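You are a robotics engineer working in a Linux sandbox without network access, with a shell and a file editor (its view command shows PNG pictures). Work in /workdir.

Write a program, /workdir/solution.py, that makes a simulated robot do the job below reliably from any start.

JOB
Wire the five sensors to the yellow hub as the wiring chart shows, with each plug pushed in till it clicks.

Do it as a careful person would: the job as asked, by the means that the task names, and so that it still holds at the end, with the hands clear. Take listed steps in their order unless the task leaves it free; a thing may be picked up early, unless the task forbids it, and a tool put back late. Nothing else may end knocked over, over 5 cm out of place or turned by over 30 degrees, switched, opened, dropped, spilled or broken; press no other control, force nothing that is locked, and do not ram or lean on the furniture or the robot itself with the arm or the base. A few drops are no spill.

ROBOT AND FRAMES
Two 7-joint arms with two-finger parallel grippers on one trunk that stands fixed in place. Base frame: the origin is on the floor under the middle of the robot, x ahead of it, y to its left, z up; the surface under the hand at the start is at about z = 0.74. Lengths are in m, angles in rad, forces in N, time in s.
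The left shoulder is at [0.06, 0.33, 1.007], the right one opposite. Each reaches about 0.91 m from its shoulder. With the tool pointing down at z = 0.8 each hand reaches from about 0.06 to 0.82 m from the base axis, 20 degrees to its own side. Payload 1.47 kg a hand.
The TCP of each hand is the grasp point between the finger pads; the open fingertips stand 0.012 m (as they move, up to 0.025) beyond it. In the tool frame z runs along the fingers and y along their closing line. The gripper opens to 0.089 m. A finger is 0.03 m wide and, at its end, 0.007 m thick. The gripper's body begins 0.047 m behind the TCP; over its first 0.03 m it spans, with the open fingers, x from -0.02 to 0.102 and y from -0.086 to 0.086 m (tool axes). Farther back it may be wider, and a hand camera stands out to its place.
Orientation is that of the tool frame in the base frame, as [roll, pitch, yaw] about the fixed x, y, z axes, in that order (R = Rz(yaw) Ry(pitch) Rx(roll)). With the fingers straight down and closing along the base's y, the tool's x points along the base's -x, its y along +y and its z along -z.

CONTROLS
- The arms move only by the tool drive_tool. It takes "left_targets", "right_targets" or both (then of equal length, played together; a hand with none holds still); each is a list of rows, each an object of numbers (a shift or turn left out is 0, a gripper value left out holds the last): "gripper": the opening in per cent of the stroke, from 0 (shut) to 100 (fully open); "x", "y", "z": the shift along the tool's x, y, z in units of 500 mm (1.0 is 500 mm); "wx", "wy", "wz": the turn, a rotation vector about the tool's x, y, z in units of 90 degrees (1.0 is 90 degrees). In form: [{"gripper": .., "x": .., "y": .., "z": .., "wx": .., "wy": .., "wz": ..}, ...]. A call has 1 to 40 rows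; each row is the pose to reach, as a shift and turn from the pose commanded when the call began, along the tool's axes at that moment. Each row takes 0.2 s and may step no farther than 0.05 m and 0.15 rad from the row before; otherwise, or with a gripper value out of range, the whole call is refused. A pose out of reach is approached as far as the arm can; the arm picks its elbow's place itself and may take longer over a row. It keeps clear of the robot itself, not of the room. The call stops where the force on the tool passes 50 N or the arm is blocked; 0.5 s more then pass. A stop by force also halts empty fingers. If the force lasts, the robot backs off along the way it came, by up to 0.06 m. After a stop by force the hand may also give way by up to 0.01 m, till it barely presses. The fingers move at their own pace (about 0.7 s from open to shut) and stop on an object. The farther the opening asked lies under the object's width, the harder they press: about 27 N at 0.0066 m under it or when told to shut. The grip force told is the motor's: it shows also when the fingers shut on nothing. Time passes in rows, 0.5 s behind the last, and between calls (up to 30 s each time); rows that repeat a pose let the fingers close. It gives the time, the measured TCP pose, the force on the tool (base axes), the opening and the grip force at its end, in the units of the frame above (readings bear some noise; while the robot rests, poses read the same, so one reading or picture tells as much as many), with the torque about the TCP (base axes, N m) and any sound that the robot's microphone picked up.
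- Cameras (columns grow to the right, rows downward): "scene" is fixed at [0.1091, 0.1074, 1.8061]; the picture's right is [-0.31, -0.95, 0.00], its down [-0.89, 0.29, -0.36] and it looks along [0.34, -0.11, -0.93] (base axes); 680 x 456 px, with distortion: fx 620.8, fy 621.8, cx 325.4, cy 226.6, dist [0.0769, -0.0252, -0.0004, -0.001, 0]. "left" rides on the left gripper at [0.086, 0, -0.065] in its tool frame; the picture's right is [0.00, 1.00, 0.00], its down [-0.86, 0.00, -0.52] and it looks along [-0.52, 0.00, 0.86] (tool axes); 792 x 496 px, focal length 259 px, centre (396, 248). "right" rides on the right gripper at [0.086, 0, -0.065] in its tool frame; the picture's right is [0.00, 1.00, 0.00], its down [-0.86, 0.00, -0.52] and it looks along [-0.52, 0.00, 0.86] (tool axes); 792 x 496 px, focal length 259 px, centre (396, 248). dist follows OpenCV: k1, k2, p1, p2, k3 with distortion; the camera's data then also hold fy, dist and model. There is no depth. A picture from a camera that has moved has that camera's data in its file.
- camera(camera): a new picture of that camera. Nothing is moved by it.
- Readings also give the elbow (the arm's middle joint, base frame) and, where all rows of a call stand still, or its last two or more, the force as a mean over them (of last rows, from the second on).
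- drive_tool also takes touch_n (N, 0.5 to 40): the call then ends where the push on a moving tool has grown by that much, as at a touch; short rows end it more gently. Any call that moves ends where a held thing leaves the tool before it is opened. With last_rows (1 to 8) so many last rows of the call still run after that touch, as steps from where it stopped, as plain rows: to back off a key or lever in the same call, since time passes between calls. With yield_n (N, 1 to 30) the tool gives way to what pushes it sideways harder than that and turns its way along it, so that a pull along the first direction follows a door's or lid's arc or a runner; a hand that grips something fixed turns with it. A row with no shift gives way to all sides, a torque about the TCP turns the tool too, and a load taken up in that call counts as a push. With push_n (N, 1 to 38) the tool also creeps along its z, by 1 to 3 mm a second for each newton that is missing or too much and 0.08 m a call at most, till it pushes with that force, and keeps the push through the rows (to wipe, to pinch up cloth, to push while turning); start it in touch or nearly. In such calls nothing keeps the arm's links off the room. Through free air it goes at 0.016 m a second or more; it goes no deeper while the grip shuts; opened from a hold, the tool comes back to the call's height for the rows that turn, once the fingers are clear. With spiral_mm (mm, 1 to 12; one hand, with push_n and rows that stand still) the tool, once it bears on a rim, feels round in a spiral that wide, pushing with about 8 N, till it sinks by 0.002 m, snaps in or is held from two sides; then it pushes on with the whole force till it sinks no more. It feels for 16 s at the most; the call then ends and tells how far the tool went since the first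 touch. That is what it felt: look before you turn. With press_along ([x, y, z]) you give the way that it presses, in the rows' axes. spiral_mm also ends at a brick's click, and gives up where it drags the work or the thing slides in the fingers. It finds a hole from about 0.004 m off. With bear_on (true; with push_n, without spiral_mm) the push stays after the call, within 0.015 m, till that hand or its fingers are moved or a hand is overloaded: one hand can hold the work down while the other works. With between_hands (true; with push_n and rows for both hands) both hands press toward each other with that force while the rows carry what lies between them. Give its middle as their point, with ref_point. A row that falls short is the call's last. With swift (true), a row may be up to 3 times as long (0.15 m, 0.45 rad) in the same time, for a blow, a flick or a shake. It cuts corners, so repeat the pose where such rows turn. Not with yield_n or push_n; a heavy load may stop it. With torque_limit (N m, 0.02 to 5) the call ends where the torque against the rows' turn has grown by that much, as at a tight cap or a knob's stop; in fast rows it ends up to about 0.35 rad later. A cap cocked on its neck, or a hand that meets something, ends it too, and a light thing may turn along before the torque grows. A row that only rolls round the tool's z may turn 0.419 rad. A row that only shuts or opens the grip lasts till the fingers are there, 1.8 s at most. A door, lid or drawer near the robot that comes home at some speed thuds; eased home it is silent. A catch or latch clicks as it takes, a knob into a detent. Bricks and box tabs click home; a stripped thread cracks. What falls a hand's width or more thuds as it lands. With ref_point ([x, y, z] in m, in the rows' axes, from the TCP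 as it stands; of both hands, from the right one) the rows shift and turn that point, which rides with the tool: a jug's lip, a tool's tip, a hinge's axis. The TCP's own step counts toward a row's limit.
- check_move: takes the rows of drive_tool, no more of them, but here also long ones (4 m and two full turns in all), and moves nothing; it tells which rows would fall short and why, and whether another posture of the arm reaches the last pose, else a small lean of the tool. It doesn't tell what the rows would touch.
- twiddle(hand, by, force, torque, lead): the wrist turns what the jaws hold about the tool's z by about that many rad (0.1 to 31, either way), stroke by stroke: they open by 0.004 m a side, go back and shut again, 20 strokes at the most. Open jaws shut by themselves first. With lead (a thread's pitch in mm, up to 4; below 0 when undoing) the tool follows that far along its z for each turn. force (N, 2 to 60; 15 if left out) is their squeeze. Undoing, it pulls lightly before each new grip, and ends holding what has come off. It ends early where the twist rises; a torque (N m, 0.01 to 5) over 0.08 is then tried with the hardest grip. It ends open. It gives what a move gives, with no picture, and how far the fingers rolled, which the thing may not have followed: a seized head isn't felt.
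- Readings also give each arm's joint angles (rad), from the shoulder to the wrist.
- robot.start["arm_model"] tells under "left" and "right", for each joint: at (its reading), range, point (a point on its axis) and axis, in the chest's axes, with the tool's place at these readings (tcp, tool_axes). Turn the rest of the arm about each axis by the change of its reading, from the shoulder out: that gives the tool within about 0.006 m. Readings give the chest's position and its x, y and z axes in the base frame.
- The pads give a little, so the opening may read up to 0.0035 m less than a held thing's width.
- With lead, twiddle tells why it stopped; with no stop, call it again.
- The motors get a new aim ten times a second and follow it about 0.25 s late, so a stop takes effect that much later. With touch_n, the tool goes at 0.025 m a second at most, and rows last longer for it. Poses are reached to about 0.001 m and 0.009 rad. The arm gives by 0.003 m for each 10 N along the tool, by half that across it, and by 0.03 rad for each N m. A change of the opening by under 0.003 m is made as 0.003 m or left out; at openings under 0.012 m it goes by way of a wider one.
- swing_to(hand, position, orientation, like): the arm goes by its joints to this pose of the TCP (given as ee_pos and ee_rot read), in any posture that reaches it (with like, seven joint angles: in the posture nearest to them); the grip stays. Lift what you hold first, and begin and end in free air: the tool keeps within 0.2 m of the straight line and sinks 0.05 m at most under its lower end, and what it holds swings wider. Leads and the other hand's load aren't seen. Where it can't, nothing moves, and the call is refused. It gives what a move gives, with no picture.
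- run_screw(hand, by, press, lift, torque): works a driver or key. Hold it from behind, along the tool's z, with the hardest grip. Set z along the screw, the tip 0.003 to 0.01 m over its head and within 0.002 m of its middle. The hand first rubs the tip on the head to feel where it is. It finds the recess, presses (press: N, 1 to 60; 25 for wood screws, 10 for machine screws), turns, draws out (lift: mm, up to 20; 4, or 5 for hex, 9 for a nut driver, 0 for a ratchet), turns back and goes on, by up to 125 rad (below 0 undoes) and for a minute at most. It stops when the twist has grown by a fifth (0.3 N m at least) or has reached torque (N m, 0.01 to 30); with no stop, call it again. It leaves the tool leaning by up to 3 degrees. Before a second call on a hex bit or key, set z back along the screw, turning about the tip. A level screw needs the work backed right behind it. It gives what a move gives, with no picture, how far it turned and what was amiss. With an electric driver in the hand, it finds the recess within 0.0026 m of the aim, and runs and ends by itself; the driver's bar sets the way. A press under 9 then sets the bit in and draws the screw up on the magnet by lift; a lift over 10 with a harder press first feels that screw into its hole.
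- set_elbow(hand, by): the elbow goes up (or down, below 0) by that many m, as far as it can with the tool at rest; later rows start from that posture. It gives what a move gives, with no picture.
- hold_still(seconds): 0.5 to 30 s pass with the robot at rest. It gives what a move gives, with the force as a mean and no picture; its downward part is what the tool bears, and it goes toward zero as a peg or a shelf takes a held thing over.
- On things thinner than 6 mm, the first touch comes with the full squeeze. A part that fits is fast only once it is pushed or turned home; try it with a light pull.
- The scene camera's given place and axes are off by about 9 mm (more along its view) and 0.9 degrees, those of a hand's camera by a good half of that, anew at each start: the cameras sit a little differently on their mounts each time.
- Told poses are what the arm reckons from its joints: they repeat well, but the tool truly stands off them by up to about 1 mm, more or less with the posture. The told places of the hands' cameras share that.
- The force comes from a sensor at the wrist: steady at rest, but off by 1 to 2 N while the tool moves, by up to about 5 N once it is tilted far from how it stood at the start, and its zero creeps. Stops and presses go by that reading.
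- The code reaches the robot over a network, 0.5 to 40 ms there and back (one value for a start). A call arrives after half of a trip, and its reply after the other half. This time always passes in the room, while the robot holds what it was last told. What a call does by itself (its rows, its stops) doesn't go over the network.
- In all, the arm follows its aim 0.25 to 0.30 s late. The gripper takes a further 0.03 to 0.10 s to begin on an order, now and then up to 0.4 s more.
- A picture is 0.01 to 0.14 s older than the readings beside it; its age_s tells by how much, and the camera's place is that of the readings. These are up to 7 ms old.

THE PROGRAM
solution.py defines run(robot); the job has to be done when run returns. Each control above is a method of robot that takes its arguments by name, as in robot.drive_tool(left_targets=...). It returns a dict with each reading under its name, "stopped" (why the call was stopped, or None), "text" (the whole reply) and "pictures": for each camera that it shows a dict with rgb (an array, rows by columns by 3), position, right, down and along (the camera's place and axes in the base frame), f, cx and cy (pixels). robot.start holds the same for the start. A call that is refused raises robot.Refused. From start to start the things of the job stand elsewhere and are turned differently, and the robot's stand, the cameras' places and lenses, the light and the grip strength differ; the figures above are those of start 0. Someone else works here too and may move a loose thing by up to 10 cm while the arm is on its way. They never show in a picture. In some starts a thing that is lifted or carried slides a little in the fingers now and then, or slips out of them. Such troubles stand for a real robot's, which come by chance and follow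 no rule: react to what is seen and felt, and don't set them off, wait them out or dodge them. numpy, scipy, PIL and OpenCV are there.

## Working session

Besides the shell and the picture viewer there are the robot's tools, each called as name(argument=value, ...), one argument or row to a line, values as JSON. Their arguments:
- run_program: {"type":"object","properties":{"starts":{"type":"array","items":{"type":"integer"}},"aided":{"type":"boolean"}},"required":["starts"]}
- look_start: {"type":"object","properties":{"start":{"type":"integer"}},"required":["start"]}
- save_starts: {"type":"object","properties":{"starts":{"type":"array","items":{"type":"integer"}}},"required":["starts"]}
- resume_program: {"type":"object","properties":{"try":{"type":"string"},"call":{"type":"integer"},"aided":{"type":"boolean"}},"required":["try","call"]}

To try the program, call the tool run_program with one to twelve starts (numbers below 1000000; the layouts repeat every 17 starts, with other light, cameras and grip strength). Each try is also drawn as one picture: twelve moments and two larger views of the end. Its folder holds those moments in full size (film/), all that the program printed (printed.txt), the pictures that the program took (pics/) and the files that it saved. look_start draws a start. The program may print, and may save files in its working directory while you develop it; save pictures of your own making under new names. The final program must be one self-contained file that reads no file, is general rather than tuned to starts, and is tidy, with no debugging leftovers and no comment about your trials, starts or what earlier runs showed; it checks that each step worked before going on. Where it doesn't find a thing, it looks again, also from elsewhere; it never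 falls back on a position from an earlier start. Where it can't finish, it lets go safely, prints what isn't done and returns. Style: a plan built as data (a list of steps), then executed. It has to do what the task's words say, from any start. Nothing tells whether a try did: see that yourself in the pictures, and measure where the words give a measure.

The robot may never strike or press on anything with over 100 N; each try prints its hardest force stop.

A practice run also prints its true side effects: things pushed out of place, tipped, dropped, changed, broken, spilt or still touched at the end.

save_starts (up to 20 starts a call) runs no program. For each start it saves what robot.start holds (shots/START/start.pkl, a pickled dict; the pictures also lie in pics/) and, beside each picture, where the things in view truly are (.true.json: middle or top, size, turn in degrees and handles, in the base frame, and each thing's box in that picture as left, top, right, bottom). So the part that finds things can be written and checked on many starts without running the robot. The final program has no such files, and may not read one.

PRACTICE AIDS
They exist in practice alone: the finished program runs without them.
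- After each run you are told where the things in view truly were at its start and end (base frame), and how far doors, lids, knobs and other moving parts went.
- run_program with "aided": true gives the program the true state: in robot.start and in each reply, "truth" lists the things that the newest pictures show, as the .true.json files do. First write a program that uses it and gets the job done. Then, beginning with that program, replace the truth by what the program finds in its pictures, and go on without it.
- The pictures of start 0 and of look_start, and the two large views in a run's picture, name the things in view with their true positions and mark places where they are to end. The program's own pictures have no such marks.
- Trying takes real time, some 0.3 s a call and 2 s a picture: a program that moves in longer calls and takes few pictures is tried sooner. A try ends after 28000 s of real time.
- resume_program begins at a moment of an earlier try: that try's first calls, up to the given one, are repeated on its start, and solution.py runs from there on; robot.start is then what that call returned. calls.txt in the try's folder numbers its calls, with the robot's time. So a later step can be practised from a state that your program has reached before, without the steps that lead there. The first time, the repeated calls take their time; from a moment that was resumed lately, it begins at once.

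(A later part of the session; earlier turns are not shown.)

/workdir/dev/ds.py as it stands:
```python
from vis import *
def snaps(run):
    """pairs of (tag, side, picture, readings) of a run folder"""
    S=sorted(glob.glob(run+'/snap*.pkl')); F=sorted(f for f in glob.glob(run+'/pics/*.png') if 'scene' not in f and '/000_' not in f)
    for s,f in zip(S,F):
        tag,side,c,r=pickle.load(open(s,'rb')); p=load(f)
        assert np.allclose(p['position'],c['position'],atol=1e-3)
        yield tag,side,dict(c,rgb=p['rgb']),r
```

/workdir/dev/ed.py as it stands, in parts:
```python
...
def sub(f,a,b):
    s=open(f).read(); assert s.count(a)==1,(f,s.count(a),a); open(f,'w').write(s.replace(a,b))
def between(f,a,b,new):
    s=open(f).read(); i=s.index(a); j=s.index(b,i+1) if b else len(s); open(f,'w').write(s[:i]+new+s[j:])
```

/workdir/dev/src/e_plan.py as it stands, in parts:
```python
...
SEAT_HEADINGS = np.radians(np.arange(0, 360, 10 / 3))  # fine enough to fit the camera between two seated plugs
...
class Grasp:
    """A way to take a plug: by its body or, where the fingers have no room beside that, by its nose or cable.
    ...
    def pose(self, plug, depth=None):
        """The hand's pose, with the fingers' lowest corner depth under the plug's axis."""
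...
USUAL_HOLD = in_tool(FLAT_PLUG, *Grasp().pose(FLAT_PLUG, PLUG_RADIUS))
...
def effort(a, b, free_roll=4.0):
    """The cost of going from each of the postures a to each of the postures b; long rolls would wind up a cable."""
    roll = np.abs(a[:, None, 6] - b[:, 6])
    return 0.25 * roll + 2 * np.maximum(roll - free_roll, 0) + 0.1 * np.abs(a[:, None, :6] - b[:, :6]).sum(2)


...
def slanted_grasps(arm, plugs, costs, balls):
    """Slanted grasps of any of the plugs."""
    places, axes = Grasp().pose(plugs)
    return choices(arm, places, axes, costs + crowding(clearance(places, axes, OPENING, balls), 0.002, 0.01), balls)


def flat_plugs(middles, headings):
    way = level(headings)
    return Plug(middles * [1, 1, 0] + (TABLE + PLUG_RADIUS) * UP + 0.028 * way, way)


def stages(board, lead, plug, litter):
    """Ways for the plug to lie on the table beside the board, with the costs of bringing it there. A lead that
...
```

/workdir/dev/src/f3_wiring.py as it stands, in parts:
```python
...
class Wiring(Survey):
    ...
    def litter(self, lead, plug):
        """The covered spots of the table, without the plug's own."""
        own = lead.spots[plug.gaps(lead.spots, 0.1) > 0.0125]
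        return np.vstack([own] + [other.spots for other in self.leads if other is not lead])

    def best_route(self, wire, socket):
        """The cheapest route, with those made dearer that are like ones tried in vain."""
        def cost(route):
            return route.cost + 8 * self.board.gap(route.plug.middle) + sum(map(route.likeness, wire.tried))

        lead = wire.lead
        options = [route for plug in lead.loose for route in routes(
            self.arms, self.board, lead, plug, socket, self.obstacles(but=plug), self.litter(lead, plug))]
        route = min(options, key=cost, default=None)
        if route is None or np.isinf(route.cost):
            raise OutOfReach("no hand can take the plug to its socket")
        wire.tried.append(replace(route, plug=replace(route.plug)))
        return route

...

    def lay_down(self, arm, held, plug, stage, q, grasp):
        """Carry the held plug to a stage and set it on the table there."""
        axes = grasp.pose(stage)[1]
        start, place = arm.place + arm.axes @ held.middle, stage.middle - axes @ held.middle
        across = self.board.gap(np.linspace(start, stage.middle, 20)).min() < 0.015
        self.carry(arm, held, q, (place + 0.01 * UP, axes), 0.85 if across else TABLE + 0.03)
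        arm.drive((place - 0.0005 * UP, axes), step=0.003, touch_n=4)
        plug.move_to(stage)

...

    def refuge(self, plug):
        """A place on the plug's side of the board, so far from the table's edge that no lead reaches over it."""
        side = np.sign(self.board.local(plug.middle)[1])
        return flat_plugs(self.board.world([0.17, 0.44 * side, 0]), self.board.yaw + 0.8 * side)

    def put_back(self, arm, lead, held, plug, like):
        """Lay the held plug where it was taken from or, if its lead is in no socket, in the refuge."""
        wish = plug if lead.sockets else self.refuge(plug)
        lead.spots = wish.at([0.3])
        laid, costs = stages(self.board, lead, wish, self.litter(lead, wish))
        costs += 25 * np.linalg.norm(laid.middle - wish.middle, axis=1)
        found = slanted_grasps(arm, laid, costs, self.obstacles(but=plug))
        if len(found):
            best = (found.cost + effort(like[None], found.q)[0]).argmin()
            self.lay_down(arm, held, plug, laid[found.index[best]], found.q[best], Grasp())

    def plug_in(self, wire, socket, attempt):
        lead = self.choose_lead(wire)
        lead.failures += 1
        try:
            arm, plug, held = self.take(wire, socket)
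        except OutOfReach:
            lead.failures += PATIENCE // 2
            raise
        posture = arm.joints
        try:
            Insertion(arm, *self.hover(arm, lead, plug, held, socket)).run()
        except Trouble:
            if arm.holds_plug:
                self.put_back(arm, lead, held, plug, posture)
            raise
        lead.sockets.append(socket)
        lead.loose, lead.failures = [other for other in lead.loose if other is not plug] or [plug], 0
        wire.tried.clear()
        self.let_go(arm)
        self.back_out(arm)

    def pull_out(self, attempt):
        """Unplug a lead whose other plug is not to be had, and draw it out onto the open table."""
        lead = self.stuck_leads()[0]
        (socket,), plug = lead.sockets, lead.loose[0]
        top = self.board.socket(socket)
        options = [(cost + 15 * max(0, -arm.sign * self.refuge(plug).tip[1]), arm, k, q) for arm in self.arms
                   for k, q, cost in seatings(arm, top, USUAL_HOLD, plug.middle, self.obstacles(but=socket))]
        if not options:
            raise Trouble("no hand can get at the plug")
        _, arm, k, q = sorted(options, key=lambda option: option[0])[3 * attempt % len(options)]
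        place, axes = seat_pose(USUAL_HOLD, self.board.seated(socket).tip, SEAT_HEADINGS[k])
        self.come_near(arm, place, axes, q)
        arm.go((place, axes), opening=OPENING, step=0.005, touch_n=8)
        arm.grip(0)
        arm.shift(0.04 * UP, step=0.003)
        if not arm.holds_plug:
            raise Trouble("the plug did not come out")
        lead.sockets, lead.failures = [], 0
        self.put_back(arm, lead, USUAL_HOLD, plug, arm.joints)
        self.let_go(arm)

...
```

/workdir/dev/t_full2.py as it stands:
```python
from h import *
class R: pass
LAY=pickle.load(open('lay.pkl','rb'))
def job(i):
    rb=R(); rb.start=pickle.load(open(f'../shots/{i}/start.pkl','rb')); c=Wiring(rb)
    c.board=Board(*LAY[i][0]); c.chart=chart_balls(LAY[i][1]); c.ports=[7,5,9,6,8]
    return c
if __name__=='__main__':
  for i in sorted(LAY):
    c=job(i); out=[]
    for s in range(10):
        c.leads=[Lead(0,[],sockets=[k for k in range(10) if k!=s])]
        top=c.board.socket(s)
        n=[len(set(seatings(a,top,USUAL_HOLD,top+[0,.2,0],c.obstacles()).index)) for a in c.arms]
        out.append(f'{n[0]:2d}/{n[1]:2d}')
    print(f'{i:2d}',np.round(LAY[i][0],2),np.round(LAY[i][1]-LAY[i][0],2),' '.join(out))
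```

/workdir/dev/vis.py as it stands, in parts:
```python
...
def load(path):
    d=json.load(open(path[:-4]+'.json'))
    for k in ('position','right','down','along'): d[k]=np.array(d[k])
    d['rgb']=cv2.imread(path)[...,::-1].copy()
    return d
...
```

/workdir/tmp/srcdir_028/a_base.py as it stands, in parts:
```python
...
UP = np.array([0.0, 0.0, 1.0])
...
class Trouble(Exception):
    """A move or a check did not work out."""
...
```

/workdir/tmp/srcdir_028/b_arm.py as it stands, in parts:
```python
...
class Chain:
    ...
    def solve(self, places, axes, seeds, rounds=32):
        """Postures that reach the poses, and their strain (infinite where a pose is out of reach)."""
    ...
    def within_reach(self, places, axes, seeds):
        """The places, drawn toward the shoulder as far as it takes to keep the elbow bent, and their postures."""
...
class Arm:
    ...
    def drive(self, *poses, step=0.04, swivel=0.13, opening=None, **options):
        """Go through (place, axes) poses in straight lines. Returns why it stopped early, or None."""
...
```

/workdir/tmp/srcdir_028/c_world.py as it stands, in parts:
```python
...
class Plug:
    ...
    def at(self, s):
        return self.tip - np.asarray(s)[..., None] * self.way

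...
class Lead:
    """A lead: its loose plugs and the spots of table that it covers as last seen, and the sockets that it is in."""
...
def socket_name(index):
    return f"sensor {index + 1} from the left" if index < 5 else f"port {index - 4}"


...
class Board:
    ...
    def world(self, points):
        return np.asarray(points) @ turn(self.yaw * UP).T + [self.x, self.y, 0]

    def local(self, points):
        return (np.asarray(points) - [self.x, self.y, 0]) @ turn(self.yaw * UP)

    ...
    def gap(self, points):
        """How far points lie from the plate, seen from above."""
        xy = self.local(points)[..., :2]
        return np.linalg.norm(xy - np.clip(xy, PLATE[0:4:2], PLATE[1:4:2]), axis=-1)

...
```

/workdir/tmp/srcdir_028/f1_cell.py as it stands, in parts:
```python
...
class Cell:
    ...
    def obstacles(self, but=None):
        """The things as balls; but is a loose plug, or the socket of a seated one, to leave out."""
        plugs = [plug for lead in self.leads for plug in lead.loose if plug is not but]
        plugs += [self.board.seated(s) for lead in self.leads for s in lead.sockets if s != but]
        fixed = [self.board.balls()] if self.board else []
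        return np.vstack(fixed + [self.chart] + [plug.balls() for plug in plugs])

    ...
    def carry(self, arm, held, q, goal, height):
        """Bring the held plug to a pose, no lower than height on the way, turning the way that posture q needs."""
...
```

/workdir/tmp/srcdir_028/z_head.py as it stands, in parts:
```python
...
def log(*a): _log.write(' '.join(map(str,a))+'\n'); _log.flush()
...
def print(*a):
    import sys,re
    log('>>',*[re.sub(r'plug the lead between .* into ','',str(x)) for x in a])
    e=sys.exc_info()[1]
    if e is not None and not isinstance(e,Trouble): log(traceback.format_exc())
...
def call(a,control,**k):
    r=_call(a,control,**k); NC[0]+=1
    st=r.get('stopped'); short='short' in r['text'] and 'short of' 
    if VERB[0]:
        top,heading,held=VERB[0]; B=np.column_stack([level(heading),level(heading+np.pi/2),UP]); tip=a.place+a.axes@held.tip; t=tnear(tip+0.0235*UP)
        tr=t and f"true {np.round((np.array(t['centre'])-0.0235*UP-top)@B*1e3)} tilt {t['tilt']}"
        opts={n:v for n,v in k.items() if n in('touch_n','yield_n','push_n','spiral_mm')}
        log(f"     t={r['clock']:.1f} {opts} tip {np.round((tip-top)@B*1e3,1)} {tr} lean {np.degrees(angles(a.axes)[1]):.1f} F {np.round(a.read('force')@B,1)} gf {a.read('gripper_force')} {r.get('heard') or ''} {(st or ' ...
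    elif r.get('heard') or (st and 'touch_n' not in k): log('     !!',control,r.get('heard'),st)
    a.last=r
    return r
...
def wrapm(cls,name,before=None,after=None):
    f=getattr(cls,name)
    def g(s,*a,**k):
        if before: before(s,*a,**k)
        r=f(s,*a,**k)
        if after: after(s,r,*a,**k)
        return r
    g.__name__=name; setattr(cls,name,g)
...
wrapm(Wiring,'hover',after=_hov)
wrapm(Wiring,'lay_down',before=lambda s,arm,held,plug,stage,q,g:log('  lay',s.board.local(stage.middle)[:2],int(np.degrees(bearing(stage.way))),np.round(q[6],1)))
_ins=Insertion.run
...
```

```bash
cd /workdir/dev; grep -E "^>>|route to|found|!!|SHORT" ../runs/029_start303/log.txt | cut -c1-170 | sed 's/ from the left//; s/ 0.747\]/]/g; s/ r0 / /g' | sed -n 6,125p
```

```text
  found green [[0.595 0.075] h195 m0.89]<gr [0.594, 0.075,] h196 t90> [[0.579 0.117] h197 m0.89]<gr [0.579, 0.117,] h197 t90> 113
  route to 6: cost 4.1 left s0 [[0.595 0.075] h195 m0.89] stage [[0.608 0.166] h240 m1.00]
>> port 2: the plug slid out of the fingers
  found green [[0.579 0.117] h197 m0.91]<gr [0.579, 0.117, 0.748] h197 t90> [[0.592 0.095] h192 m0.90]<gr [0.592, 0.095, 0.748] h192 t90> 132
  route to 6: cost 6.5 left s20 ASIDE [[0.592 0.095] h192 m0.90] stage [[0.621 0.076] h240 m1.00]
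>> done: port 2
  found green [[0.609 0.087] h159 m0.88]<gr [0.61, 0.087, 0.748] h160 t90> 102
  route to 3: cost 5.1 left s0 [[0.609 0.087] h159 m0.88] stage [[0.595 0.195] h100 m1.00]
>> done: sensor 4
  found purple [[ 0.537 -0.384 ] h175 m0.90]<pu [0.538, -0.384,] h176 t90> [[ 0.534 -0.43  ] h175 m0.89]<pu [0.535, -0.43,] h176 t90> 244
  route to 9: cost 5.1 right s20 [[ 0.534 -0.43  ] h175 m0.89] stage [[ 0.609 -0.584 ] h240 m1.00]
>> done: port 5
>> sensor 3: no loose plug of the lead is in sight
>> sensor 3: no loose plug of the lead is in sight
     !! drive_tool pop None
>> done: free a lead that is stuck
>> done: look for a plug that has popped out
  found purple [[ 0.871 -0.583  0.753] h343 r-16 m0.73]<pu [0.873, -0.583, 0.751] h341 t73> 56
  route to 9: cost 4.0 right s55 [[ 0.871 -0.583  0.753] h343 r-16 m0.73] stage [[ 0.874 -0.571 ] h340 m1.00]
>> port 5: the plug does not lie flat in the fingers
  found purple [[ 0.86  -0.567  0.75 ] h342 r-13 m0.81]<pu [0.86, -0.567, 0.75] h339 t79> 107
  route to 9: cost 3.8 right s55 [[ 0.86  -0.567  0.75 ] h342 r-13 m0.81] stage [[ 0.861 -0.541 ] h340 m1.00]
>> done: port 5
  found purple [[ 0.458 -0.444 ] h209 m0.56]<pu [0.46, -0.44, 0.724] h153 t52> 34
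  route to 2: cost 2.0 right s60 [[ 0.458 -0.444 ] h209 m0.56] None
>> sensor 3: the fingers did not close on the plug
>> sensor 3: no loose plug of the lead is in sight
  found purple [[ 0.456 -0.435 ] h189 m0.55]<pu [0.46, -0.438, 0.723] h152 t50> 28
  route to 2: cost 2.1 right s60 [[ 0.456 -0.435 ] h189 m0.55] None
>> sensor 3: the fingers did not close on the plug
     !! drive_tool pop None
>> done: free a lead that is stuck
>> done: look for a plug that has popped out
  found purple [[ 0.873 -0.592 ] h351 m0.79]<pu [0.871, -0.591, 0.748] h351 t89> 107
  route to 9: cost 2.3 right s60 [[ 0.873 -0.592 ] h351 m0.79] None
>> done: port 5
  found purple [[ 0.457 -0.387 ] h206 m0.56]<pu [0.461, -0.386, 0.722] h53 t49> 11
  route to 2: cost 2.5 right s60 [[ 0.457 -0.387 ] h206 m0.56] None
>> sensor 3: the fingers did not close on the plug
>> sensor 3: no loose plug of the lead is in sight
>> sensor 3: no loose plug of the lead is in sight
     !! drive_tool pop None
>> done: free a lead that is stuck
>> done: look for a plug that has popped out
  found purple [[ 0.869 -0.589 ] h282 m0.86]<pu [0.868, -0.588,] h102 t90> 59
>> port 5: no hand can take the plug to its socket
  found blue [[ 0.575 -0.524 ] h188 m0.90]<bl [0.576, -0.523, 0.748] h188 t90> 177
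  route to 9: cost 4.0 right s20 [[ 0.575 -0.524 ] h188 m0.90] stage [[ 0.609 -0.534 ] h240 m1.00]
>> done: port 5
  found orange [[0.671 0.186] h147 m0.90]<or [0.671, 0.186, 0.748] h146 t90> [[0.691 0.221] h147 m0.84]<or [0.691, 0.222, 0.748] h146 t90> 289
  route to 5: cost 4.4 left s0 [[0.671 0.186] h147 m0.90] stage [[0.672 0.175] h80 m1.00]
>> done: port 1
  found orange [[0.719 0.136] h113 m0.84]<or [0.72, 0.137, 0.748] h113 t90> 130
  route to 1: cost 3.8 left s0 [[0.719 0.136] h113 m0.84] stage [[0.677 0.195] h80 m1.00]
>> done: sensor 2
  found purple [[ 0.79  -0.5   ] h259 m0.96]<pu [0.789, -0.499, 0.748] h78 t90> [[ 0.456 -0.46  ] h203 m0.60]<pu [0.459, -0.463, 0.728] h209 t60> 195
  route to 4: cost 1.4 right s60 [[ 0.456 -0.46  ] h203 m0.60] None
>> sensor 5: the fingers did not close on the plug
  found purple [[ 0.79  -0.499 ] h258 m0.96]<pu [0.789, -0.499, 0.748] h78 t90> [[ 0.456 -0.459 ] h201 m0.58]<pu [0.459, -0.463, 0.728] h209 t60> 203
  route to 4: cost 1.4 right s60 [[ 0.456 -0.459 ] h201 m0.58] None
>> sensor 5: the fingers did not close on the plug
  found purple [[ 0.79  -0.499 ] h258 m0.96]<pu [0.789, -0.499, 0.748] h78 t90> [[ 0.456 -0.46  ] h203 m0.60]<pu [0.459, -0.463, 0.728] h209 t60> 196
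  route to 4: cost 1.4 right s60 [[ 0.456 -0.46  ] h203 m0.60] None
>> sensor 5: the fingers did not close on the plug
  found purple [[ 0.79  -0.5   ] h258 m0.96]<pu [0.789, -0.499, 0.748] h78 t90> [[ 0.456 -0.46  ] h203 m0.61]<pu [0.459, -0.463, 0.728] h209 t60> 189
  route to 4: cost 8.4 right s55 CABLE LETGO [[ 0.456 -0.46  ] h203 m0.61] stage [[ 0.612 -0.494 ] h280 m1.00]
  found purple [[ 0.599 -0.516 ] h274 m0.97]<pu [0.598, -0.515, 0.748] h274 t90> [[ 0.725 -0.541 ] h215 m0.89]<pu [0.725, -0.541, 0.748] h35 t90> 242
  route to 4: cost 1.7 right s60 [[ 0.599 -0.516 ] h274 m0.97] None
>> done: sensor 5
  found purple [[ 0.679 -0.503 ] h247 m0.90]<pu [0.678, -0.503, 0.752] h76 t106> 38
  route to 8: cost 3.1 right s20 [[ 0.679 -0.503 ] h247 m0.90] stage [[ 0.676 -0.504 ] h260 m1.00]
>> port 4: the plug does not lie flat in the fingers
  found purple [[ 0.673 -0.491 ] h248 m0.88]<pu [0.671, -0.492, 0.752] h73 t107> 75
  route to 8: cost 2.5 right s60 [[ 0.673 -0.491 ] h248 m0.88] None
>> port 4: the plug does not lie flat in the fingers
  found purple [[ 0.671 -0.485 ] h246 m0.89]<pu [0.669, -0.485, 0.752] h71 t107> 80
  route to 8: cost 3.4 right s20 [[ 0.671 -0.485 ] h246 m0.89] stage [[ 0.595 -0.524 ] h240 m1.00]
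>> port 4: the plug does not lie flat in the fingers
  found purple [[ 0.592 -0.507  0.753] h213 r17 m0.92]<pu [0.592, -0.508, 0.752] h44 t107> 90
  route to 8: cost 3.5 right s0 [[ 0.592 -0.507  0.753] h213 r17 m0.92] stage [[ 0.609 -0.484 ] h240 m1.00]
     !! drive_tool None stopped in row 1 (right hand): the held thing left the tool; the commanded pose is now the measured one
     !! drive_tool None stopped in row 1 (right hand): the held thing left the tool; the commanded pose is now the measured one
>> port 4: the plug does not lie flat in the fingers
  found purple [[ 0.614 -0.469 ] h223 m0.86]<pu [0.611, -0.469, 0.752] h44 t108> 87
  route to 8: cost 3.5 right s20 [[ 0.614 -0.469 ] h223 m0.86] stage [[ 0.609 -0.554 ] h240 m1.00]
>> port 4: the plug does not lie flat in the fingers
     !! drive_tool pop None
>> done: free a lead that is stuck
>> done: look for a plug that has popped out
  found purple [[ 0.871 -0.552 ] h11 m0.85]<pu [0.87, -0.551, 0.748] h11 t90> [[ 0.689 -0.534  0.754] h150 r23 m0.73]<pu [0.688, -0.533, 0.752] h7 t105> 172
  route to 4: cost 2.4 right s60 [[ 0.871 -0.552 ] h11 m0.85] None
>> done: sensor 5
  found purple [[ 0.701 -0.524 ] h232 m0.89]<pu [0.702, -0.523, 0.748] h52 t90> 42
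  route to 8: cost 3.3 right s0 [[ 0.701 -0.524 ] h232 m0.89] stage [[ 0.704 -0.524 ] h260 m1.00]
     !! drive_tool None stopped in row 1 (right hand): the held thing left the tool; the commanded pose is now the measured one
     !! drive_tool None stopped in row 1 (right hand): the held thing left the tool; the commanded pose is now the measured one
>> done: port 4
  found yellow [[0.621 0.268] h162 m0.89]<ye [0.622, 0.267, 0.748] h161 t90> [[0.635 0.31 ] h158 m0.88]<ye [0.636, 0.309, 0.748] h158 t90> 297
  route to 0: cost 4.1 left s0 [[0.621 0.268] h162 m0.89] stage [[0.622 0.265] h100 m1.00]
>> done: sensor 1
  found yellow [[0.58  0.139] h77 m0.91]<ye [0.58, 0.139, 0.748] h256 t90> 184
  route to 7: cost 5.0 right s0 [[0.58  0.139] h77 m0.91] stage [[0.587 0.119] h340 m1.00]
>> done: port 3
>> done: inspect the sockets
>> done: clear the hands
  found blue [[ 0.696 -0.329  0.755] h215 r-7 m0.78]<bl [0.695, -0.328, 0.755] h210 t89> 64
  route to 2: cost 4.4 right s20 [[ 0.696 -0.329  0.755] h215 r-7 m0.78] stage [[ 0.595 -0.494 ] h240 m1.00]
>> done: sensor 3
>> done: inspect the sockets
>> done: clear the hands
```

```bash
cd /workdir/dev; for s in 304 315; do echo == $s; grep -E "^>>|route to|found|!!|SHORT" ../runs/029_start$s/log.txt | cut -c1-170 | sed 's/ from the left//; s/ 0.747\]/]/g; s/ r0 / /g; s/ m1.00//' | sed -n '6,$p' | awk '/done: (port|sensor)/{ if(!bad){buf="";print; next} } {buf=buf"\n"$0} /^>>/ && !/done: (port|sensor)/{bad=1} /done: (port|sensor)/{print buf; buf=""; bad=0}' | grep -v '^$' | grep -v "done: look\|done: clear" | cut -c1-150; done
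```

```text
== 304
  found green [[0.499 0.143] h203 m0.92]<gr [0.499, 0.144,] h203 t90> [[0.482 0.185] h202 m0.90]<gr [0.482, 0.186,] h203 t90> 159
  route to 6: cost 1.6 left s60 [[0.499 0.143] h203 m0.92] None
>> port 2: the plug did not find the hole
  found green [[0.855 0.302 0.765] h329 r-8 m0.73]<gr [0.873, 0.299, 0.748] h324 t90> 55
  route to 6: cost 4.3 left s40 [[0.855 0.302 0.765] h329 r-8 m0.73] stage [[0.858 0.28 ] h0]
>> port 2: the plug is not where it was seen
  found green [[0.864 0.27  0.754] h313 r-5 m0.87]<gr [0.87, 0.261, 0.748] h308 t90> [[0.483 0.138] h197 m0.74]<gr [0.481, 0.137, 0.748] h18 t90> 139
  route to 6: cost 1.7 left s60 [[0.483 0.138] h197 m0.74] None
>> done: port 2
>> done: sensor 4
>> done: port 5
>> done: sensor 3
  found orange [[0.592 0.119] h190 m0.92]<or [0.592, 0.119, 0.748] h190 t90> [[0.605 0.245] h161 m0.88]<or [0.606, 0.246, 0.748] h161 t90> 267
  route to 5: cost 3.8 left s0 [[0.592 0.119] h190 m0.92] stage [[0.593 0.136] h240]
>> port 1: the plug did not find the hole
  found orange [[0.66  0.143] h265 m0.88]<or [0.66, 0.144, 0.748] h264 t90> [[0.873 0.337] h12 m0.74]<or [0.872, 0.338,] h12 t90> 224
  route to 5: cost 1.9 left s60 [[0.66  0.143] h265 m0.88] None
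>> done: port 1
  found orange [[0.922 0.233] h35 m0.86]<or [0.922, 0.233, 0.748] h216 t90> 75
>> sensor 2: no hand can take the plug to its socket
  found orange [[0.922 0.233] h35 m0.81]<or [0.922, 0.233, 0.748] h216 t90> 73
>> sensor 2: no hand can take the plug to its socket
     !! drive_tool pop None
>> done: free a lead that is stuck
  found orange [[0.872 0.34 ] h18 m0.83]<or [0.872, 0.34,] h19 t90> [[0.915 0.235] h345 m0.80]<or [0.914, 0.236, 0.748] h347 t90> 207
  route to 5: cost 2.1 left s60 [[0.872 0.34 ] h18 m0.83] None
>> done: port 1
  found orange [[0.82  0.144] h61 m0.86]<or [0.82, 0.144, 0.748] h60 t90> 152
>> sensor 2: no hand can take the plug to its socket
  found orange [[0.82  0.144] h60 m0.88]<or [0.82, 0.144, 0.748] h60 t90> 186
>> sensor 2: no hand can take the plug to its socket
     !! drive_tool pop None
>> done: free a lead that is stuck
  found orange [[0.917 0.229 0.767] h307 r-4 m0.83]<or [0.94, 0.215, 0.748] h303 t90> 98
>> port 1: no hand can take the plug to its socket
  found orange [[0.913 0.195 0.771] h298 r-7 m0.82]<or [0.943, 0.182, 0.748] h291 t90> [[0.941 0.194] h298 m0.56]<or [0.943, 0.182, 0.748] h291 t90> 5
>> port 1: no hand can take the plug to its socket
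  found yellow [[0.559 0.333] h199 m0.93]<ye [0.56, 0.334, 0.748] h198 t90> [[0.545 0.376] h198 m0.92]<ye [0.546, 0.377,] h198 t90> 317
  route to 5: cost 4.2 left s0 [[0.559 0.333] h199 m0.93] stage [[0.558 0.316] h240]
>> done: port 1
>> done: sensor 2
>> done: sensor 5
  found blue [[ 0.639 -0.414 ] h314 m0.87]<bl [0.64, -0.413, 0.748] h134 t90> 35
  route to 8: cost 3.3 right s60 [[ 0.639 -0.414 ] h314 m0.87] None
>> port 4: the plug did not find the hole
  found blue [[ 0.633 -0.411 ] h313 m0.81]<bl [0.631, -0.409, 0.751] h137 t73> 67
  route to 8: cost 3.7 right s0 [[ 0.633 -0.411 ] h313 m0.81] stage [[ 0.626 -0.444 ] h260]
>> done: port 4
>> done: sensor 1
  found orange [[0.817 0.03 ] h19 m0.89]<or [0.817, 0.031, 0.748] h199 t90> 50
>> port 3: no hand can take the plug to its socket
  found orange [[0.816 0.03 ] h19 m0.73]<or [0.817, 0.031, 0.748] h199 t90> 49
>> port 3: no hand can take the plug to its socket
     !! drive_tool pop None
>> done: free a lead that is stuck
  found orange [[0.862 0.346 0.751] h45 r-20 m0.82]<or [0.862, 0.346, 0.751] h330 t73> [[0.845 0.081] h237 m0.72]<or [0.845, 0.08, 0.748] h237 t90> 20
  route to 0: cost 4.5 left s55 [[0.862 0.346 0.751] h45 r-20 m0.82] stage [[0.87  0.343] h40]
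>> sensor 1: something is in the way of the hand
  found orange [[0.822 0.108] h226 m0.88]<or [0.823, 0.108, 0.748] h226 t90> [[0.861 0.357 0.751] h55 r-18 m0.82]<or [0.861, 0.358, 0.751] h9 t73> 233
  route to 0: cost 6.6 left s55 ASIDE [[0.861 0.357 0.751] h55 r-18 m0.82] stage [[0.799 0.264] h60]
>> done: sensor 1
>> there is no room for a second view
  found orange [[0.782 0.064] h38 m0.73]<or [0.783, 0.065, 0.748] h219 t90> 71
  route to 7: cost 11.9 left s15 CABLE LETGO [[0.782 0.064] h38 m0.73] stage [[0.777 0.183] h45]
  found orange [[0.755 0.177] h67 m0.87]<or [0.755, 0.177, 0.748] h247 t90> 134
  route to 7: cost 4.9 left s20 [[0.755 0.177] h67 m0.87] stage [[0.763 0.244] h60]
>> port 3: the plug slid out of the fingers
  found orange [[0.731 0.192] h72 m0.88]<or [0.732, 0.192,] h252 t90> 96
  route to 7: cost 4.9 left s0 [[0.731 0.192] h72 m0.88] stage [[0.707 0.245] h80]
>> done: port 3
== 315
>> done: port 2
>> done: sensor 4
>> done: port 5
>> done: sensor 3
>> done: port 1
  found orange [[0.528 0.124] h167 m0.89]<or [0.528, 0.124, 0.748] h167 t90> 154
  route to 1: cost 4.2 left s0 [[0.528 0.124] h167 m0.89] stage [[0.534 0.137] h220]
>> sensor 2: the plug did not find the hole
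  found orange [[0.532 0.14 ] h178 m0.91]<or [0.532, 0.14,] h178 t90> 170
  route to 1: cost 3.8 left s0 [[0.532 0.14 ] h178 m0.91] stage [[0.534 0.207] h220]
>> done: sensor 2
  found blue [[ 0.517 -0.38  ] h247 m0.89]<bl [0.518, -0.379, 0.748] h67 t90> [[ 0.544 -0.359  0.748] h268 r4 m0.72]<bl [0.544, -0.357, 0.748] h86 t90
  route to 4: cost 7.7 right s35 CABLE LETGO [[ 0.544 -0.359  0.748] h268 r4 m0.72] stage [[ 0.535 -0.444 ] h245]
  found blue [[ 0.532 -0.439 ] h249 m0.82]<bl [0.532, -0.438, 0.748] h70 t90> [[ 0.555 -0.426 ] h277 m0.66]<bl [0.555, -0.425, 0.748] h94 t90> 110
  route to 4: cost 4.6 right s0 ASIDE [[ 0.532 -0.439 ] h249 m0.82] stage [[ 0.508 -0.474 ] h240]
     !! drive_tool None stopped in row 1 (right hand): the held thing left the tool; the commanded pose is now the measured one
>> sensor 5: the fingers did not close on the plug
  found blue [[ 0.531 -0.438 ] h251 m0.87]<bl [0.532, -0.437, 0.748] h71 t90> [[ 0.555 -0.427 ] h273 m0.83]<bl [0.555, -0.425, 0.748] h92 t90> 119
  route to 4: cost 5.3 right s0 ASIDE [[ 0.531 -0.438 ] h251 m0.87] stage [[ 0.543 -0.484 ] h240]
>> sensor 5: the fingers did not close on the plug
  found blue [[ 0.531 -0.438 ] h252 m0.88]<bl [0.531, -0.437, 0.748] h72 t90> [[ 0.555 -0.426 ] h273 m0.84]<bl [0.555, -0.425, 0.748] h91 t90> 127
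  route to 4: cost 7.6 right s35 CABLE LETGO [[ 0.555 -0.426 ] h273 m0.84] stage [[ 0.578 -0.424 ] h234]
  found blue [[ 0.572 -0.434 ] h244 m0.85]<bl [0.572, -0.432, 0.748] h64 t90> [[ 0.604 -0.428 ] h272 m0.84]<bl [0.604, -0.427, 0.748] h92 t90> 108
  route to 4: cost 3.1 right s0 [[ 0.572 -0.434 ] h244 m0.85] stage [[ 0.543 -0.444 ] h240]
>> sensor 5: the plug did not find the hole
>> swing_to was refused: it found no way there; nothing moved
  found blue [[ 0.507 -0.305 ] h224 m0.92]<bl [0.508, -0.304, 0.748] h43 t87> [[ 0.701 -0.515 ] h319 m0.90]<bl [0.701, -0.515, 0.748] h139 t90> 110
  route to 4: cost 3.6 right s20 [[ 0.507 -0.305 ] h224 m0.92] stage [[ 0.507 -0.503 ] h220]
>> sensor 5: something is in the way of the hand
  found blue [[ 0.528 -0.457 ] h242 m0.92]<bl [0.528, -0.457, 0.748] h63 t90> [[ 0.697 -0.48  ] h329 m0.83]<bl [0.697, -0.48, 0.748] h329 t90> 150
  route to 4: cost 1.4 right s60 [[ 0.528 -0.457 ] h242 m0.92] None
>> done: sensor 5
>> done: port 4
>> done: sensor 1
  found yellow [[ 0.614 -0.236  0.765] h271 r21 m0.62]<pu [0.644, -0.2, 0.796] h59 t1> 0
  route to 7: cost 12.2 right s10 NOSE LETGO [[ 0.614 -0.236  0.765] h271 r21 m0.62] stage [[0.542 0.14 ] h0]
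>> port 3: the fingers did not close on the plug
>> port 3: no loose plug of the lead is in sight
>> port 3: no loose plug of the lead is in sight
     !! drive_tool pop None
>> done: free a lead that is stuck
  found yellow [[ 0.805 -0.537 ] h19 m0.76]<ye [0.804, -0.537, 0.748] h199 t90> 110
  route to 0: cost 4.7 right s20 [[ 0.805 -0.537 ] h19 m0.76] stage [[ 0.76  -0.52  ] h0]
>> sensor 1: something is in the way of the hand
  found yellow [[ 0.764 -0.528 ] h358 m0.61]<ye [0.763, -0.527, 0.748] h176 t90> 196
  route to 0: cost 3.9 right s20 [[ 0.764 -0.528 ] h358 m0.61] stage [[ 0.725 -0.49  ] h0]
>> sensor 1: the fingers did not close on the plug
  found yellow [[ 0.582 -0.26   0.761] h133 r-27 m0.90]<ye [0.582, -0.26, 0.76] h137 t71> [[ 0.762 -0.534 ] h356 m0.79]<ye [0.761, -0.535,] h175 t90> 
  route to 0: cost 3.9 right s40 [[ 0.582 -0.26   0.761] h133 r-27 m0.90] stage [[ 0.569 -0.336 ] h120]
>> done: sensor 1
  found yellow [[ 0.601 -0.285  0.756] h10 r-21 m0.71]<ye [0.602, -0.288, 0.752] h182 t70> 32
  route to 7: cost 7.5 right s20 [[ 0.601 -0.285  0.756] h10 r-21 m0.71] stage [[0.676 0.12 ] h0]
>> port 3: the plug slid out of the fingers
  found yellow [[ 0.599 -0.284  0.759] h7 r-15 m0.67]<ye [0.599, -0.287, 0.752] h176 t68> 28
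  route to 7: cost 7.6 right s20 [[ 0.599 -0.284  0.759] h7 r-15 m0.67] stage [[0.555 0.129] h340]
>> port 3: the plug slid out of the fingers
  found yellow [[ 0.597 -0.284  0.757] h7 r-13 m0.63]<ye [0.596, -0.287, 0.752] h175 t68> 27
  route to 7: cost 7.7 right s20 [[ 0.597 -0.284  0.757] h7 r-13 m0.63] stage [[0.596 0.15 ] h0]
>> port 3: the plug slid out of the fingers
  found yellow [[ 0.593 -0.289  0.753] h1 r-26 m0.70]<ye [0.593, -0.287, 0.753] h175 t67> 19
  route to 7: cost 7.8 right s40 [[ 0.593 -0.289  0.753] h1 r-26 m0.70] stage [[0.716 0.12 ] h0]
>> port 3: the plug is not where it was seen
  found yellow [[ 0.594 -0.284  0.758] h6 r-16 m0.62]<ye [0.593, -0.287, 0.753] h175 t67> 29
  route to 7: cost 7.6 right s20 [[ 0.594 -0.284  0.758] h6 r-16 m0.62] stage [[0.636 0.16 ] h0]
>> port 3: the plug slid out of the fingers
     !! drive_tool pop None
>> done: free a lead that is stuck
  found yellow [[0.774 0.15  0.749] h167 r-11 m0.91]<ye [0.774, 0.149, 0.749] h176 t81> [[0.824 0.349] h61 m0.60]<ye [0.824, 0.35,] h243 t90> 138
  route to 0: cost 1.8 left s60 [[0.824 0.349] h61 m0.60] None
>> done: sensor 1
>> done: inspect the sockets
  found yellow [[0.726 0.079 0.753] h27 r18 m0.92]<ye [0.725, 0.078, 0.751] h358 t102> 56
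  route to 7: cost 5.5 left s0 [[0.726 0.079 0.753] h27 r18 m0.92] stage [[0.726 0.244] h60]
>> port 3: the plug slid out of the fingers
  found yellow [[0.688 0.141] h34 m0.90]<ye [0.688, 0.141, 0.75] h22 t100> 109
  route to 7: cost 5.2 left s0 [[0.688 0.141] h34 m0.90] stage [[0.688 0.182] h20]
>> done: port 3
```

```bash
cd /workdir/dev; grep -n "hover\|insert calls\|^>>" ../runs/029_start306/log.txt | cut -c1-120 | sed -n 6,60p | grep -v "pic "; grep -c . ../runs/029_start306/calls.txt; ls ../runs/029_start306 | grep -v snap; cat ../runs/029_start306/printed.txt | head
```

```text
24:  hover socket 6 heading 270 slide 0.6 hole [-0.3  0.2  0. ]
42:  insert calls 17 tilt 1 aim [1.2 0.5] t=78
43:>> done: port 2
55:  hover socket 3 heading 210 slide 1.0 hole [ 0.023 -0.36   0.   ]
74:  insert calls 18 tilt 1 aim [ 0.2 -0.2] t=157
75:>> done: sensor 4 from the left
85:  hover socket 9 heading 60 slide 1.8 hole [-0.396 -0.113  0.   ]
103:  insert calls 17 tilt 1 aim [ 1.1 -0.2] t=223
104:>> done: port 5
116:  hover socket 2 heading 270 slide 1.8 hole [-0.5 -0.5  0. ]
139:  insert calls 22 tilt 1 aim [0.6 0.6] t=289
140:>> done: sensor 3 from the left
150:  hover socket 5 heading 0 slide 1.0 hole [-0.6  0.3  0. ]
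169:  insert calls 18 tilt 1 aim [ 3.1 -0.5] t=351
170:>> done: port 1
180:  hover socket 1 heading 137 slide 0.1 hole [0.231 0.63  0.   ]
204:  insert calls 23 tilt 3 aim [ 1.3 -0.6] t=414
205:>> done: sensor 2 from the left
215:  hover socket 4 heading 70 slide 1.5 hole [-0.171  0.47   0.   ]
233:  insert calls 17 tilt 1 aim [ 3.1 -0.6] t=483
234:>> done: sensor 5 from the left
244:>> port 4: the plug slid out of the fingers
256:  hover socket 8 heading 70 slide 1.3 hole [-0.359  0.401  0.   ]
274:  insert calls 17 tilt 1 aim [ 2.3 -0.6] t=586
275:>> done: port 4
285:  hover socket 0 heading 293 slide 0.0 hole [0. 0. 0.]
305:  insert calls 19 tilt 1 aim [0.6 0. ] t=645
306:>> done: sensor 1 from the left
318:  hover socket 7 heading 23 slide 0.8 hole [-0.367  0.158  0.   ]
338:  insert calls 19 tilt 1 aim [ 0.6 -0.5] t=704
339:>> done: port 3
342:>> done: inspect the sockets
343:>> done: clear the hands
457
calls.txt
film
film.png
log.txt
pics
printed.txt
solution.py
```

```bash
cd /workdir/dev; cat ../runs/02*/log.txt | grep "!!" | sed 's/[0-9.]\+/N/g' | cut -c1-160 | sort | uniq -c | sort -rn | head -12; sed -n 235,245p ../runs/029_start306/log.txt | cut -c1-200; python3 - <<'E'
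from h import *
last=None
for f in sorted(glob.glob('/workdir/runs/029_start306/snap*.pkl')):
    tag,side,c,r=pickle.load(open(f,'rb'))
    now=[(t['centre'],t['tilt']) for t in r.get('truth',[]) if t['name']=='green plug' and abs(t['centre'][0]-.544)<.01 and t['centre'][2]>.79]
    if now and now!=last: print(f[-7:-4],tag,r['clock'],now); last=now
E
sed -n 24,42p ../runs/029_start306/log.txt | cut -c1-160
```

```text
     29      !! drive_tool pop None
     23      !! drive_tool None stopped in row N (right hand): the held thing left the tool; the commanded pose is now the measured one
     11      !! drive_tool None stopped in row N (left hand): the held thing left the tool; the commanded pose is now the measured one
      3      !! swing_to thud None
      2      !! swing_to pop, thud None
      2      !! drive_tool None stopped in row N (right hand): the force on the tool passed its limit at N N (the readings are from after the stop); the commanded pose 
      1      !! drive_tool thud, thud, thud None
      1      !! drive_tool thud, thud None
      1      !! drive_tool thud None
      1      !! drive_tool pop, thud None
      1      !! drive_tool pop stopped in row N (left hand): the held thing left the tool; the commanded pose is now the measured one
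      1      !! drive_tool None stopped in row N (left hand): the arm was blocked; the commanded pose is now the measured one
  pic 45 t=495 wall=1093 look<look_twice right [ 0.498 -0.424  0.988] [140.   0.] q [ 0.3 -0.1 -0.5  2.1 -0.   1.2 -2.6]
  pic 46 t=497 wall=1096 look_twice<rescan right [ 0.575 -0.332  0.987] [140.   0.] q [ 0.3  0.1 -0.4  1.8  0.1  1.2 -2.5]
  found blue [[ 0.624 -0.25   0.747] h338 r0 m0.88]<bl [0.624, -0.25, 0.748] h159 t90> 43
  route to 8: cost 4.0 right s20 [[ 0.624 -0.25   0.747] h338 r0 m0.88] stage [[ 0.481 -0.331  0.747] h340 r0 m1.00]
  pic 47 t=504 wall=1109 pick_up<g right [ 0.614 -0.246  0.841] [-22.  20.] q [ 0.5  0.3 -0.3  2.1 -0.2  0.4  0.8]
  closed w=0.0148 gf=2.2  z 0.7475 ('bl', 90) [ 1.7 -0.4  0.5]
  lay [-0.067 -0.28 ] -19 0.5
  pic 48 t=519 wall=1142 settle<g right [ 0.464 -0.326  0.765] [-20.  60.] q [ 1.6  1.3 -1.   2.9  0.2 -0.9  1.5]
  nose 1.1 s=26.1 96
>> port 4: the plug slid out of the fingers
  pic 49 t=537 wall=1173 look<look_twice right [ 0.458 -0.308  0.987] [-140.    0.] q [ 0.3 -0.3 -0.3  2.2 -0.1  1.2  2.6]
014 hover<g 62.6 [([0.544, 0.002, 0.851], 1)]
015 look<look_twice 91.4 [([0.544, 0.001, 0.796], 1)]
020 look<look_twice 173.4 [([0.544, 0.0, 0.796], 1)]
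040 look<look_twice 438.9 [([0.543, 0.0, 0.797], 4)]
  hover socket 6 heading 270 slide 0.6 hole [-0.3  0.2  0. ]
     t=64.0 {} tip [0.3 0.9 7.7] true [-1.  1.  8.] tilt 1 lean -29.9 F [ 0.5 -0.4  0.2] gf 22.0  
     t=66.9 {'touch_n': 2.5} tip [ 0.   0.3 -2.6] true [-1.  0. -3.] tilt 2 lean -30.0 F [ 0.8 -0.5  0.7] gf 21.8  
     t=67.7 {} tip [ 0.   0.3 -2.6] true [-1.  0. -3.] tilt 2 lean -30.0 F [ 0.4 -1.2  2.5] gf 21.7  
     t=68.5 {} tip [-0.1  0.4 -3.4] true [-1.  0. -4.] tilt 2 lean -30.3 F [ 0.  -1.   4.3] gf 21.3  
     t=69.3 {} tip [ 0.   0.3 -5.1] true [-1.  0. -5.] tilt 2 lean -30.1 F [-0.4 -2.   5.2] gf 21.1  
     t=70.1 {} tip [ 0.1  0.2 -5.4] true [-1.  0. -6.] tilt 2 lean -30.2 F [-0.1 -0.6  6.8] gf 21.4  
     t=70.8 {} tip [ 0.1  0.2 -6. ] true [-1.  0. -6.] tilt 2 lean -30.3 F [-0.8 -1.7  9.3] gf 21.3  
     t=71.6 {} tip [ 0.2  0.2 -6.5] true [-1.  0. -7.] tilt 2 lean -30.0 F [-0.2 -0.7 11.2] gf 20.8  
     t=72.3 {} tip [-0.   0.3 -6.9] true [-1.  0. -7.] tilt 3 lean -29.8 F [ 1.   0.  13.1] gf 21.7  
     t=73.1 {} tip [  0.3   0.2 -11.1] true [ -1.   0. -11.] tilt 3 lean -29.7 F [ 1.9  0.5 10.8] gf 21.5 snap 
     t=73.9 {} tip [  0.2   0.1 -11. ] true [ -1.   0. -11.] tilt 2 lean -30.1 F [ 2.6  2.  11.9] gf 21.9  
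     t=74.7 {} tip [  0.6   0.1 -11. ] true [ -1.   0. -11.] tilt 3 lean -28.8 F [ 2.2  0.2 16. ] gf 21.2  
     t=75.5 {} tip [  0.2   0.2 -11.6] true [  0.   0. -11.] tilt 1 lean -31.4 F [ 2.2 -1.2 19.1] gf 21.7  
     t=76.2 {} tip [  0.6   0.3 -11.7] true [  0.   0. -11.] tilt 1 lean -30.3 F [ 1.8  0.  20.3] gf 21.3  
     t=77.0 {} tip [  0.7   0.2 -11.6] true [ -1.   0. -11.] tilt 1 lean -30.1 F [ 3.1 -0.4 15.7] gf 21.3  
     t=77.8 {} tip [  0.7   0.2 -11.6] true [ -1.   0. -11.] tilt 1 lean -30.0 F [ 3.1  1.9 10.8] gf 21.3  
     t=78.5 {} tip [  0.8  -0.2 -11.3] true [ -1.   0. -11.] tilt 1 lean -29.8 F [4.3 4.  5.9] gf 21.2  
  insert calls 17 tilt 1 aim [1.2 0.5] t=78
```

```bash
cd /workdir/dev; rm -rf ../tmp/srcdir_029; cp -r src ../tmp/srcdir_029
python3 - <<'E'
from ed import *
between('f3_wiring.py','    def refuge(self, plug):','    def plug_in(','''    def refuge(self, plug):
        """A place on the plug's side of the board, as far from the table's edge as the hands reach with ease."""
        side = np.sign(self.board.local(plug.middle)[1])
        return flat_plugs(self.board.world([min(0.17, 0.82 - self.board.x), 0.44 * side, 0]), self.board.yaw + 0.8 * side)

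    def resting_place(self, arm, lead, plug, like):
        """A stage and its posture: where the held plug was taken from or, if its lead is in no socket, in the refuge."""
        wish = plug if lead.sockets else self.refuge(plug)
        lead.spots = wish.at([0.3])
        laid, costs = stages(self.board, lead, wish, self.litter(lead, wish))
        costs += 25 * np.linalg.norm(laid.middle - wish.middle, axis=1)
        found = slanted_grasps(arm, laid, costs, self.obstacles(but=plug))
        if not len(found):
            raise Trouble("there is no place to lay the plug")
        best = (found.cost + effort(like[None], found.q)[0]).argmin()
        return laid[found.index[best]], found.q[best]

    def hoist(self, arm, stage, q):
        """Lift the held plug, beside the board, so high that the other end of its lead is drawn onto the open table."""
        place, axes = Grasp().pose(stage)
        foot = self.board.world([-0.03, *self.board.local(place)[1:]])
        (low, high), (q, _) = arm.chain.within_reach(foot + np.outer([0.1, 0.42], UP), np.array([axes] * 2), q)
        self.carry(arm, USUAL_HOLD, q, (low, axes), 0.85)
        arm.drive((high, axes), step=0.01, touch_n=12)
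        if not arm.holds_plug:
            raise Trouble("the plug has left the fingers")

''')
sub('f3_wiring.py','''                self.put_back(arm, lead, held, plug, posture)
''','''                self.lay_down(arm, held, plug, *self.resting_place(arm, lead, plug, posture))
''')
sub('f3_wiring.py','''        self.put_back(arm, lead, USUAL_HOLD, plug, arm.joints)
''','''        stage, q = self.resting_place(arm, lead, plug, arm.joints)
        self.hoist(arm, stage, q)
        self.lay_down(arm, USUAL_HOLD, plug, stage, q)
''')
sub('f3_wiring.py','def lay_down(self, arm, held, plug, stage, q, grasp):','def lay_down(self, arm, held, plug, stage, q, grasp=Grasp()):')
sub('f3_wiring.py','''        """The cheapest route, with those made dearer that are like ones tried in vain."""
        def cost(route):
            return route.cost + 8 * self.board.gap(route.plug.middle) + sum(map(route.likeness, wire.tried))
''','''        """The cheapest route, with those made dearer that are like ones tried in vain. The plug to begin with is
        the one that would else be dragged onto the board or behind it."""
        def cost(route):
            safety = 8 * self.board.gap(route.plug.middle) - 25 * max(0, self.board.local(route.plug.middle)[0])
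            return route.cost + safety + sum(map(route.likeness, wire.tried))
''')
sub('z_head.py',"before=lambda s,arm,held,plug,stage,q,g:log(","before=lambda s,arm,held,plug,stage,q,g=0:log(")
sub('z_head.py',"elif r.get('heard') or (st and 'touch_n' not in k): log('     !!',control,r.get('heard'),st)","elif r.get('heard') or (st and ('touch_n' not in k or 'limit' in st or 'blocked' in st)):\n        import sys; log('     !!',control,r.get('heard'),st,[f.name for f in traceback.extract_stack()[-7:-1] if f.name!='g'])")
E
cat >> src/z_head.py <<'E'
wrapm(Wiring,'hoist',after=lambda s,r,arm,stage,q:log('  hoisted',arm.side,s.board.local(arm.place),np.round(arm.joints,1),arm.last.get('stopped')))
E
cat > t_hoist.py <<'E'
from t_full2 import *
for i in sorted(LAY):
    c=job(i); out=[]
    for arm in c.arms:
      for arm2 in (arm,):
        plug=flat_plugs(c.board.world([0,0.2*arm.sign,0]),0.0); lead=Lead(0,[plug]); c.leads=[lead]
        stage,q=c.resting_place(arm2,lead,plug,arm.chain.REST)
        place, axes = Grasp().pose(stage)
        foot = c.board.world([-0.03, *c.board.local(place)[1:]])
        P,Q=arm.chain.within_reach(foot + np.outer([0.1,.2,.3, 0.42], UP), np.array([axes] * 4), q)
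        st=arm.chain.solve(P,np.array([axes]*4),Q)[1]
        print(i,arm.side[0],np.round(c.board.local(stage.middle)[:2],2),np.round(c.board.local(P[-1]),2),np.round(st,1),np.round(Q[0],1),np.round(Q[-1],1))
E
python3 t_hoist.py
```

```text
0 l [0.17 0.44] [-0.03  0.43  1.19] [0.4 0.3 0.3 0.4] [ 0.7  0.3 -0.3  2.2 -1.1  1.2  2.4] [ 0.6 -0.1 -0.2  1.8 -1.   1.7  1.8]
0 r [ 0.17 -0.44] [-0.03 -0.43  1.19] [0.9 1.7 0.6 0.5] [ 0.4  0.1 -0.5  2.5 -1.7  0.8  2.5] [ 0.3 -0.4 -0.2  2.2 -1.2  1.1  1.5]
1 l [0.17 0.44] [-0.03  0.44  1.19] [0.3 0.3 0.8 0.4] [ 0.3  0.4 -0.4  2.7  0.2 -0.9  0.2] [-0.3 -0.5  0.   2.4 -0.5  0.2  0.5]
1 r [ 0.17 -0.44] [-0.03 -0.44  1.19] [0.3 0.3 0.8 0.4] [ 0.3  0.4 -0.4  2.7  0.2 -0.9  0.2] [-0.3 -0.5  0.   2.4 -0.4  0.2  0.5]
2 l [0.17 0.44] [-0.03  0.43  1.19] [0.5 0.4 0.4 0.4] [ 0.8  0.3 -0.3  2.2 -1.2  1.   2.4] [ 0.7 -0.1 -0.2  1.8 -1.1  1.5  1.7]
2 r [ 0.17 -0.44] [-0.03 -0.43  1.19] [0.3 0.4 2.  2.4] [ 0.2  0.5 -0.6  2.5  0.3 -0.8  0.2] [ 1.4  0.7 -2.1  2.1  1.   0.4 -0.4]
3 l [0.13 0.44] [-0.03  0.44  1.19] [0.2 0.2 1.2 0.3] [ 0.3  0.6 -0.4  2.3  0.2 -0.7  0.2] [ 0.2 -0.1 -0.4  2.  -0.7  0.3  0.8]
3 r [ 0.13 -0.44] [-0.03 -0.44  1.19] [0.2 0.2 1.2 0.3] [ 0.3  0.6 -0.4  2.3  0.2 -0.7  0.2] [ 0.2 -0.1 -0.4  2.  -0.8  0.3  0.8]
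5 l [0.17 0.44] [-0.03  0.43  1.19] [0.6 0.5 0.5 0.4] [ 0.6  0.3 -0.4  2.3 -1.4  0.9  2.4] [ 0.5 -0.2 -0.2  2.  -1.1  1.3  1.6]
5 r [ 0.17 -0.44] [-0.03 -0.44  1.19] [0.3 0.2 0.7 0.3] [ 0.2  0.4 -0.5  2.6 -0.  -0.9  0.2] [-0.1 -0.4 -0.2  2.3 -0.5  0.2  0.4]
9 l [0.17 0.44] [-0.03  0.43  1.19] [0.5 0.4 0.4 0.4] [ 0.7  0.4 -0.4  2.1 -1.2  0.9  2.3] [ 0.6  0.  -0.3  1.7 -1.1  1.3  1.6]
9 r [ 0.17 -0.44] [-0.03 -0.44  1.19] [0.3 0.3 0.2 0.2] [ 0.   0.5 -0.4  2.4 -0.2 -0.8  0.3] [ 0.1 -0.2 -0.4  2.2 -0.3  0.1  0.2]
10 l [0.17 0.44] [-0.03  0.43  1.19] [0.8 0.7 0.5 0.4] [ 0.7  0.3 -0.4  2.2 -1.6  0.7  2.4] [ 0.6 -0.1 -0.2  1.9 -1.1  1.1  1.5]
10 r [ 0.17 -0.44] [-0.03 -0.43  1.19] [0.3 0.4 1.2 1.9] [ 0.3  0.6 -0.6  2.3  0.4 -0.7  0.3] [ 1.3  0.5 -1.9  2.   0.6  0.3 -0.1]
12 l [0.13 0.44] [-0.03  0.43  1.19] [0.4 0.4 0.4 0.3] [ 0.7  0.6 -0.5  1.9 -1.1  0.8  2.2] [ 0.6  0.2 -0.4  1.5 -1.   1.3  1.6]
12 r [ 0.13 -0.44] [-0.03 -0.44  1.19] [0.3 0.2 0.2 0.1] [ 0.   0.6 -0.4  2.3 -0.2 -0.7  0.3] [ 0.1 -0.1 -0.5  2.  -0.2  0.1  0.2]
14 l [0.08 0.44] [-0.03  0.43  1.19] [0.3 0.3 0.3 0.2] [ 0.8  0.8 -0.5  1.6 -0.9  0.9  2.1] [ 0.7  0.5 -0.5  1.2 -0.8  1.3  1.5]
14 r [ 0.08 -0.44] [-0.03 -0.43  1.19] [0.3 0.4 0.5 0.2] [ 0.4  0.9 -0.7  2.   0.3 -0.4  0.5] [ 0.2  0.2 -0.6  1.7 -0.6  0.4  0.8]
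16 l [0.17 0.44] [-0.03  0.43  1.19] [0.5 0.5 0.4 0.4] [ 0.7  0.3 -0.4  2.2 -1.3  1.   2.4] [ 0.6 -0.1 -0.2  1.9 -1.1  1.4  1.7]
16 r [ 0.17 -0.44] [-0.03 -0.43  1.19] [0.3 0.5 2.2 2.6] [ 0.4  0.5 -0.6  2.5  0.5 -0.8  0.2] [ 1.5  0.8 -2.1  2.2  0.9  0.4 -0.3]
```

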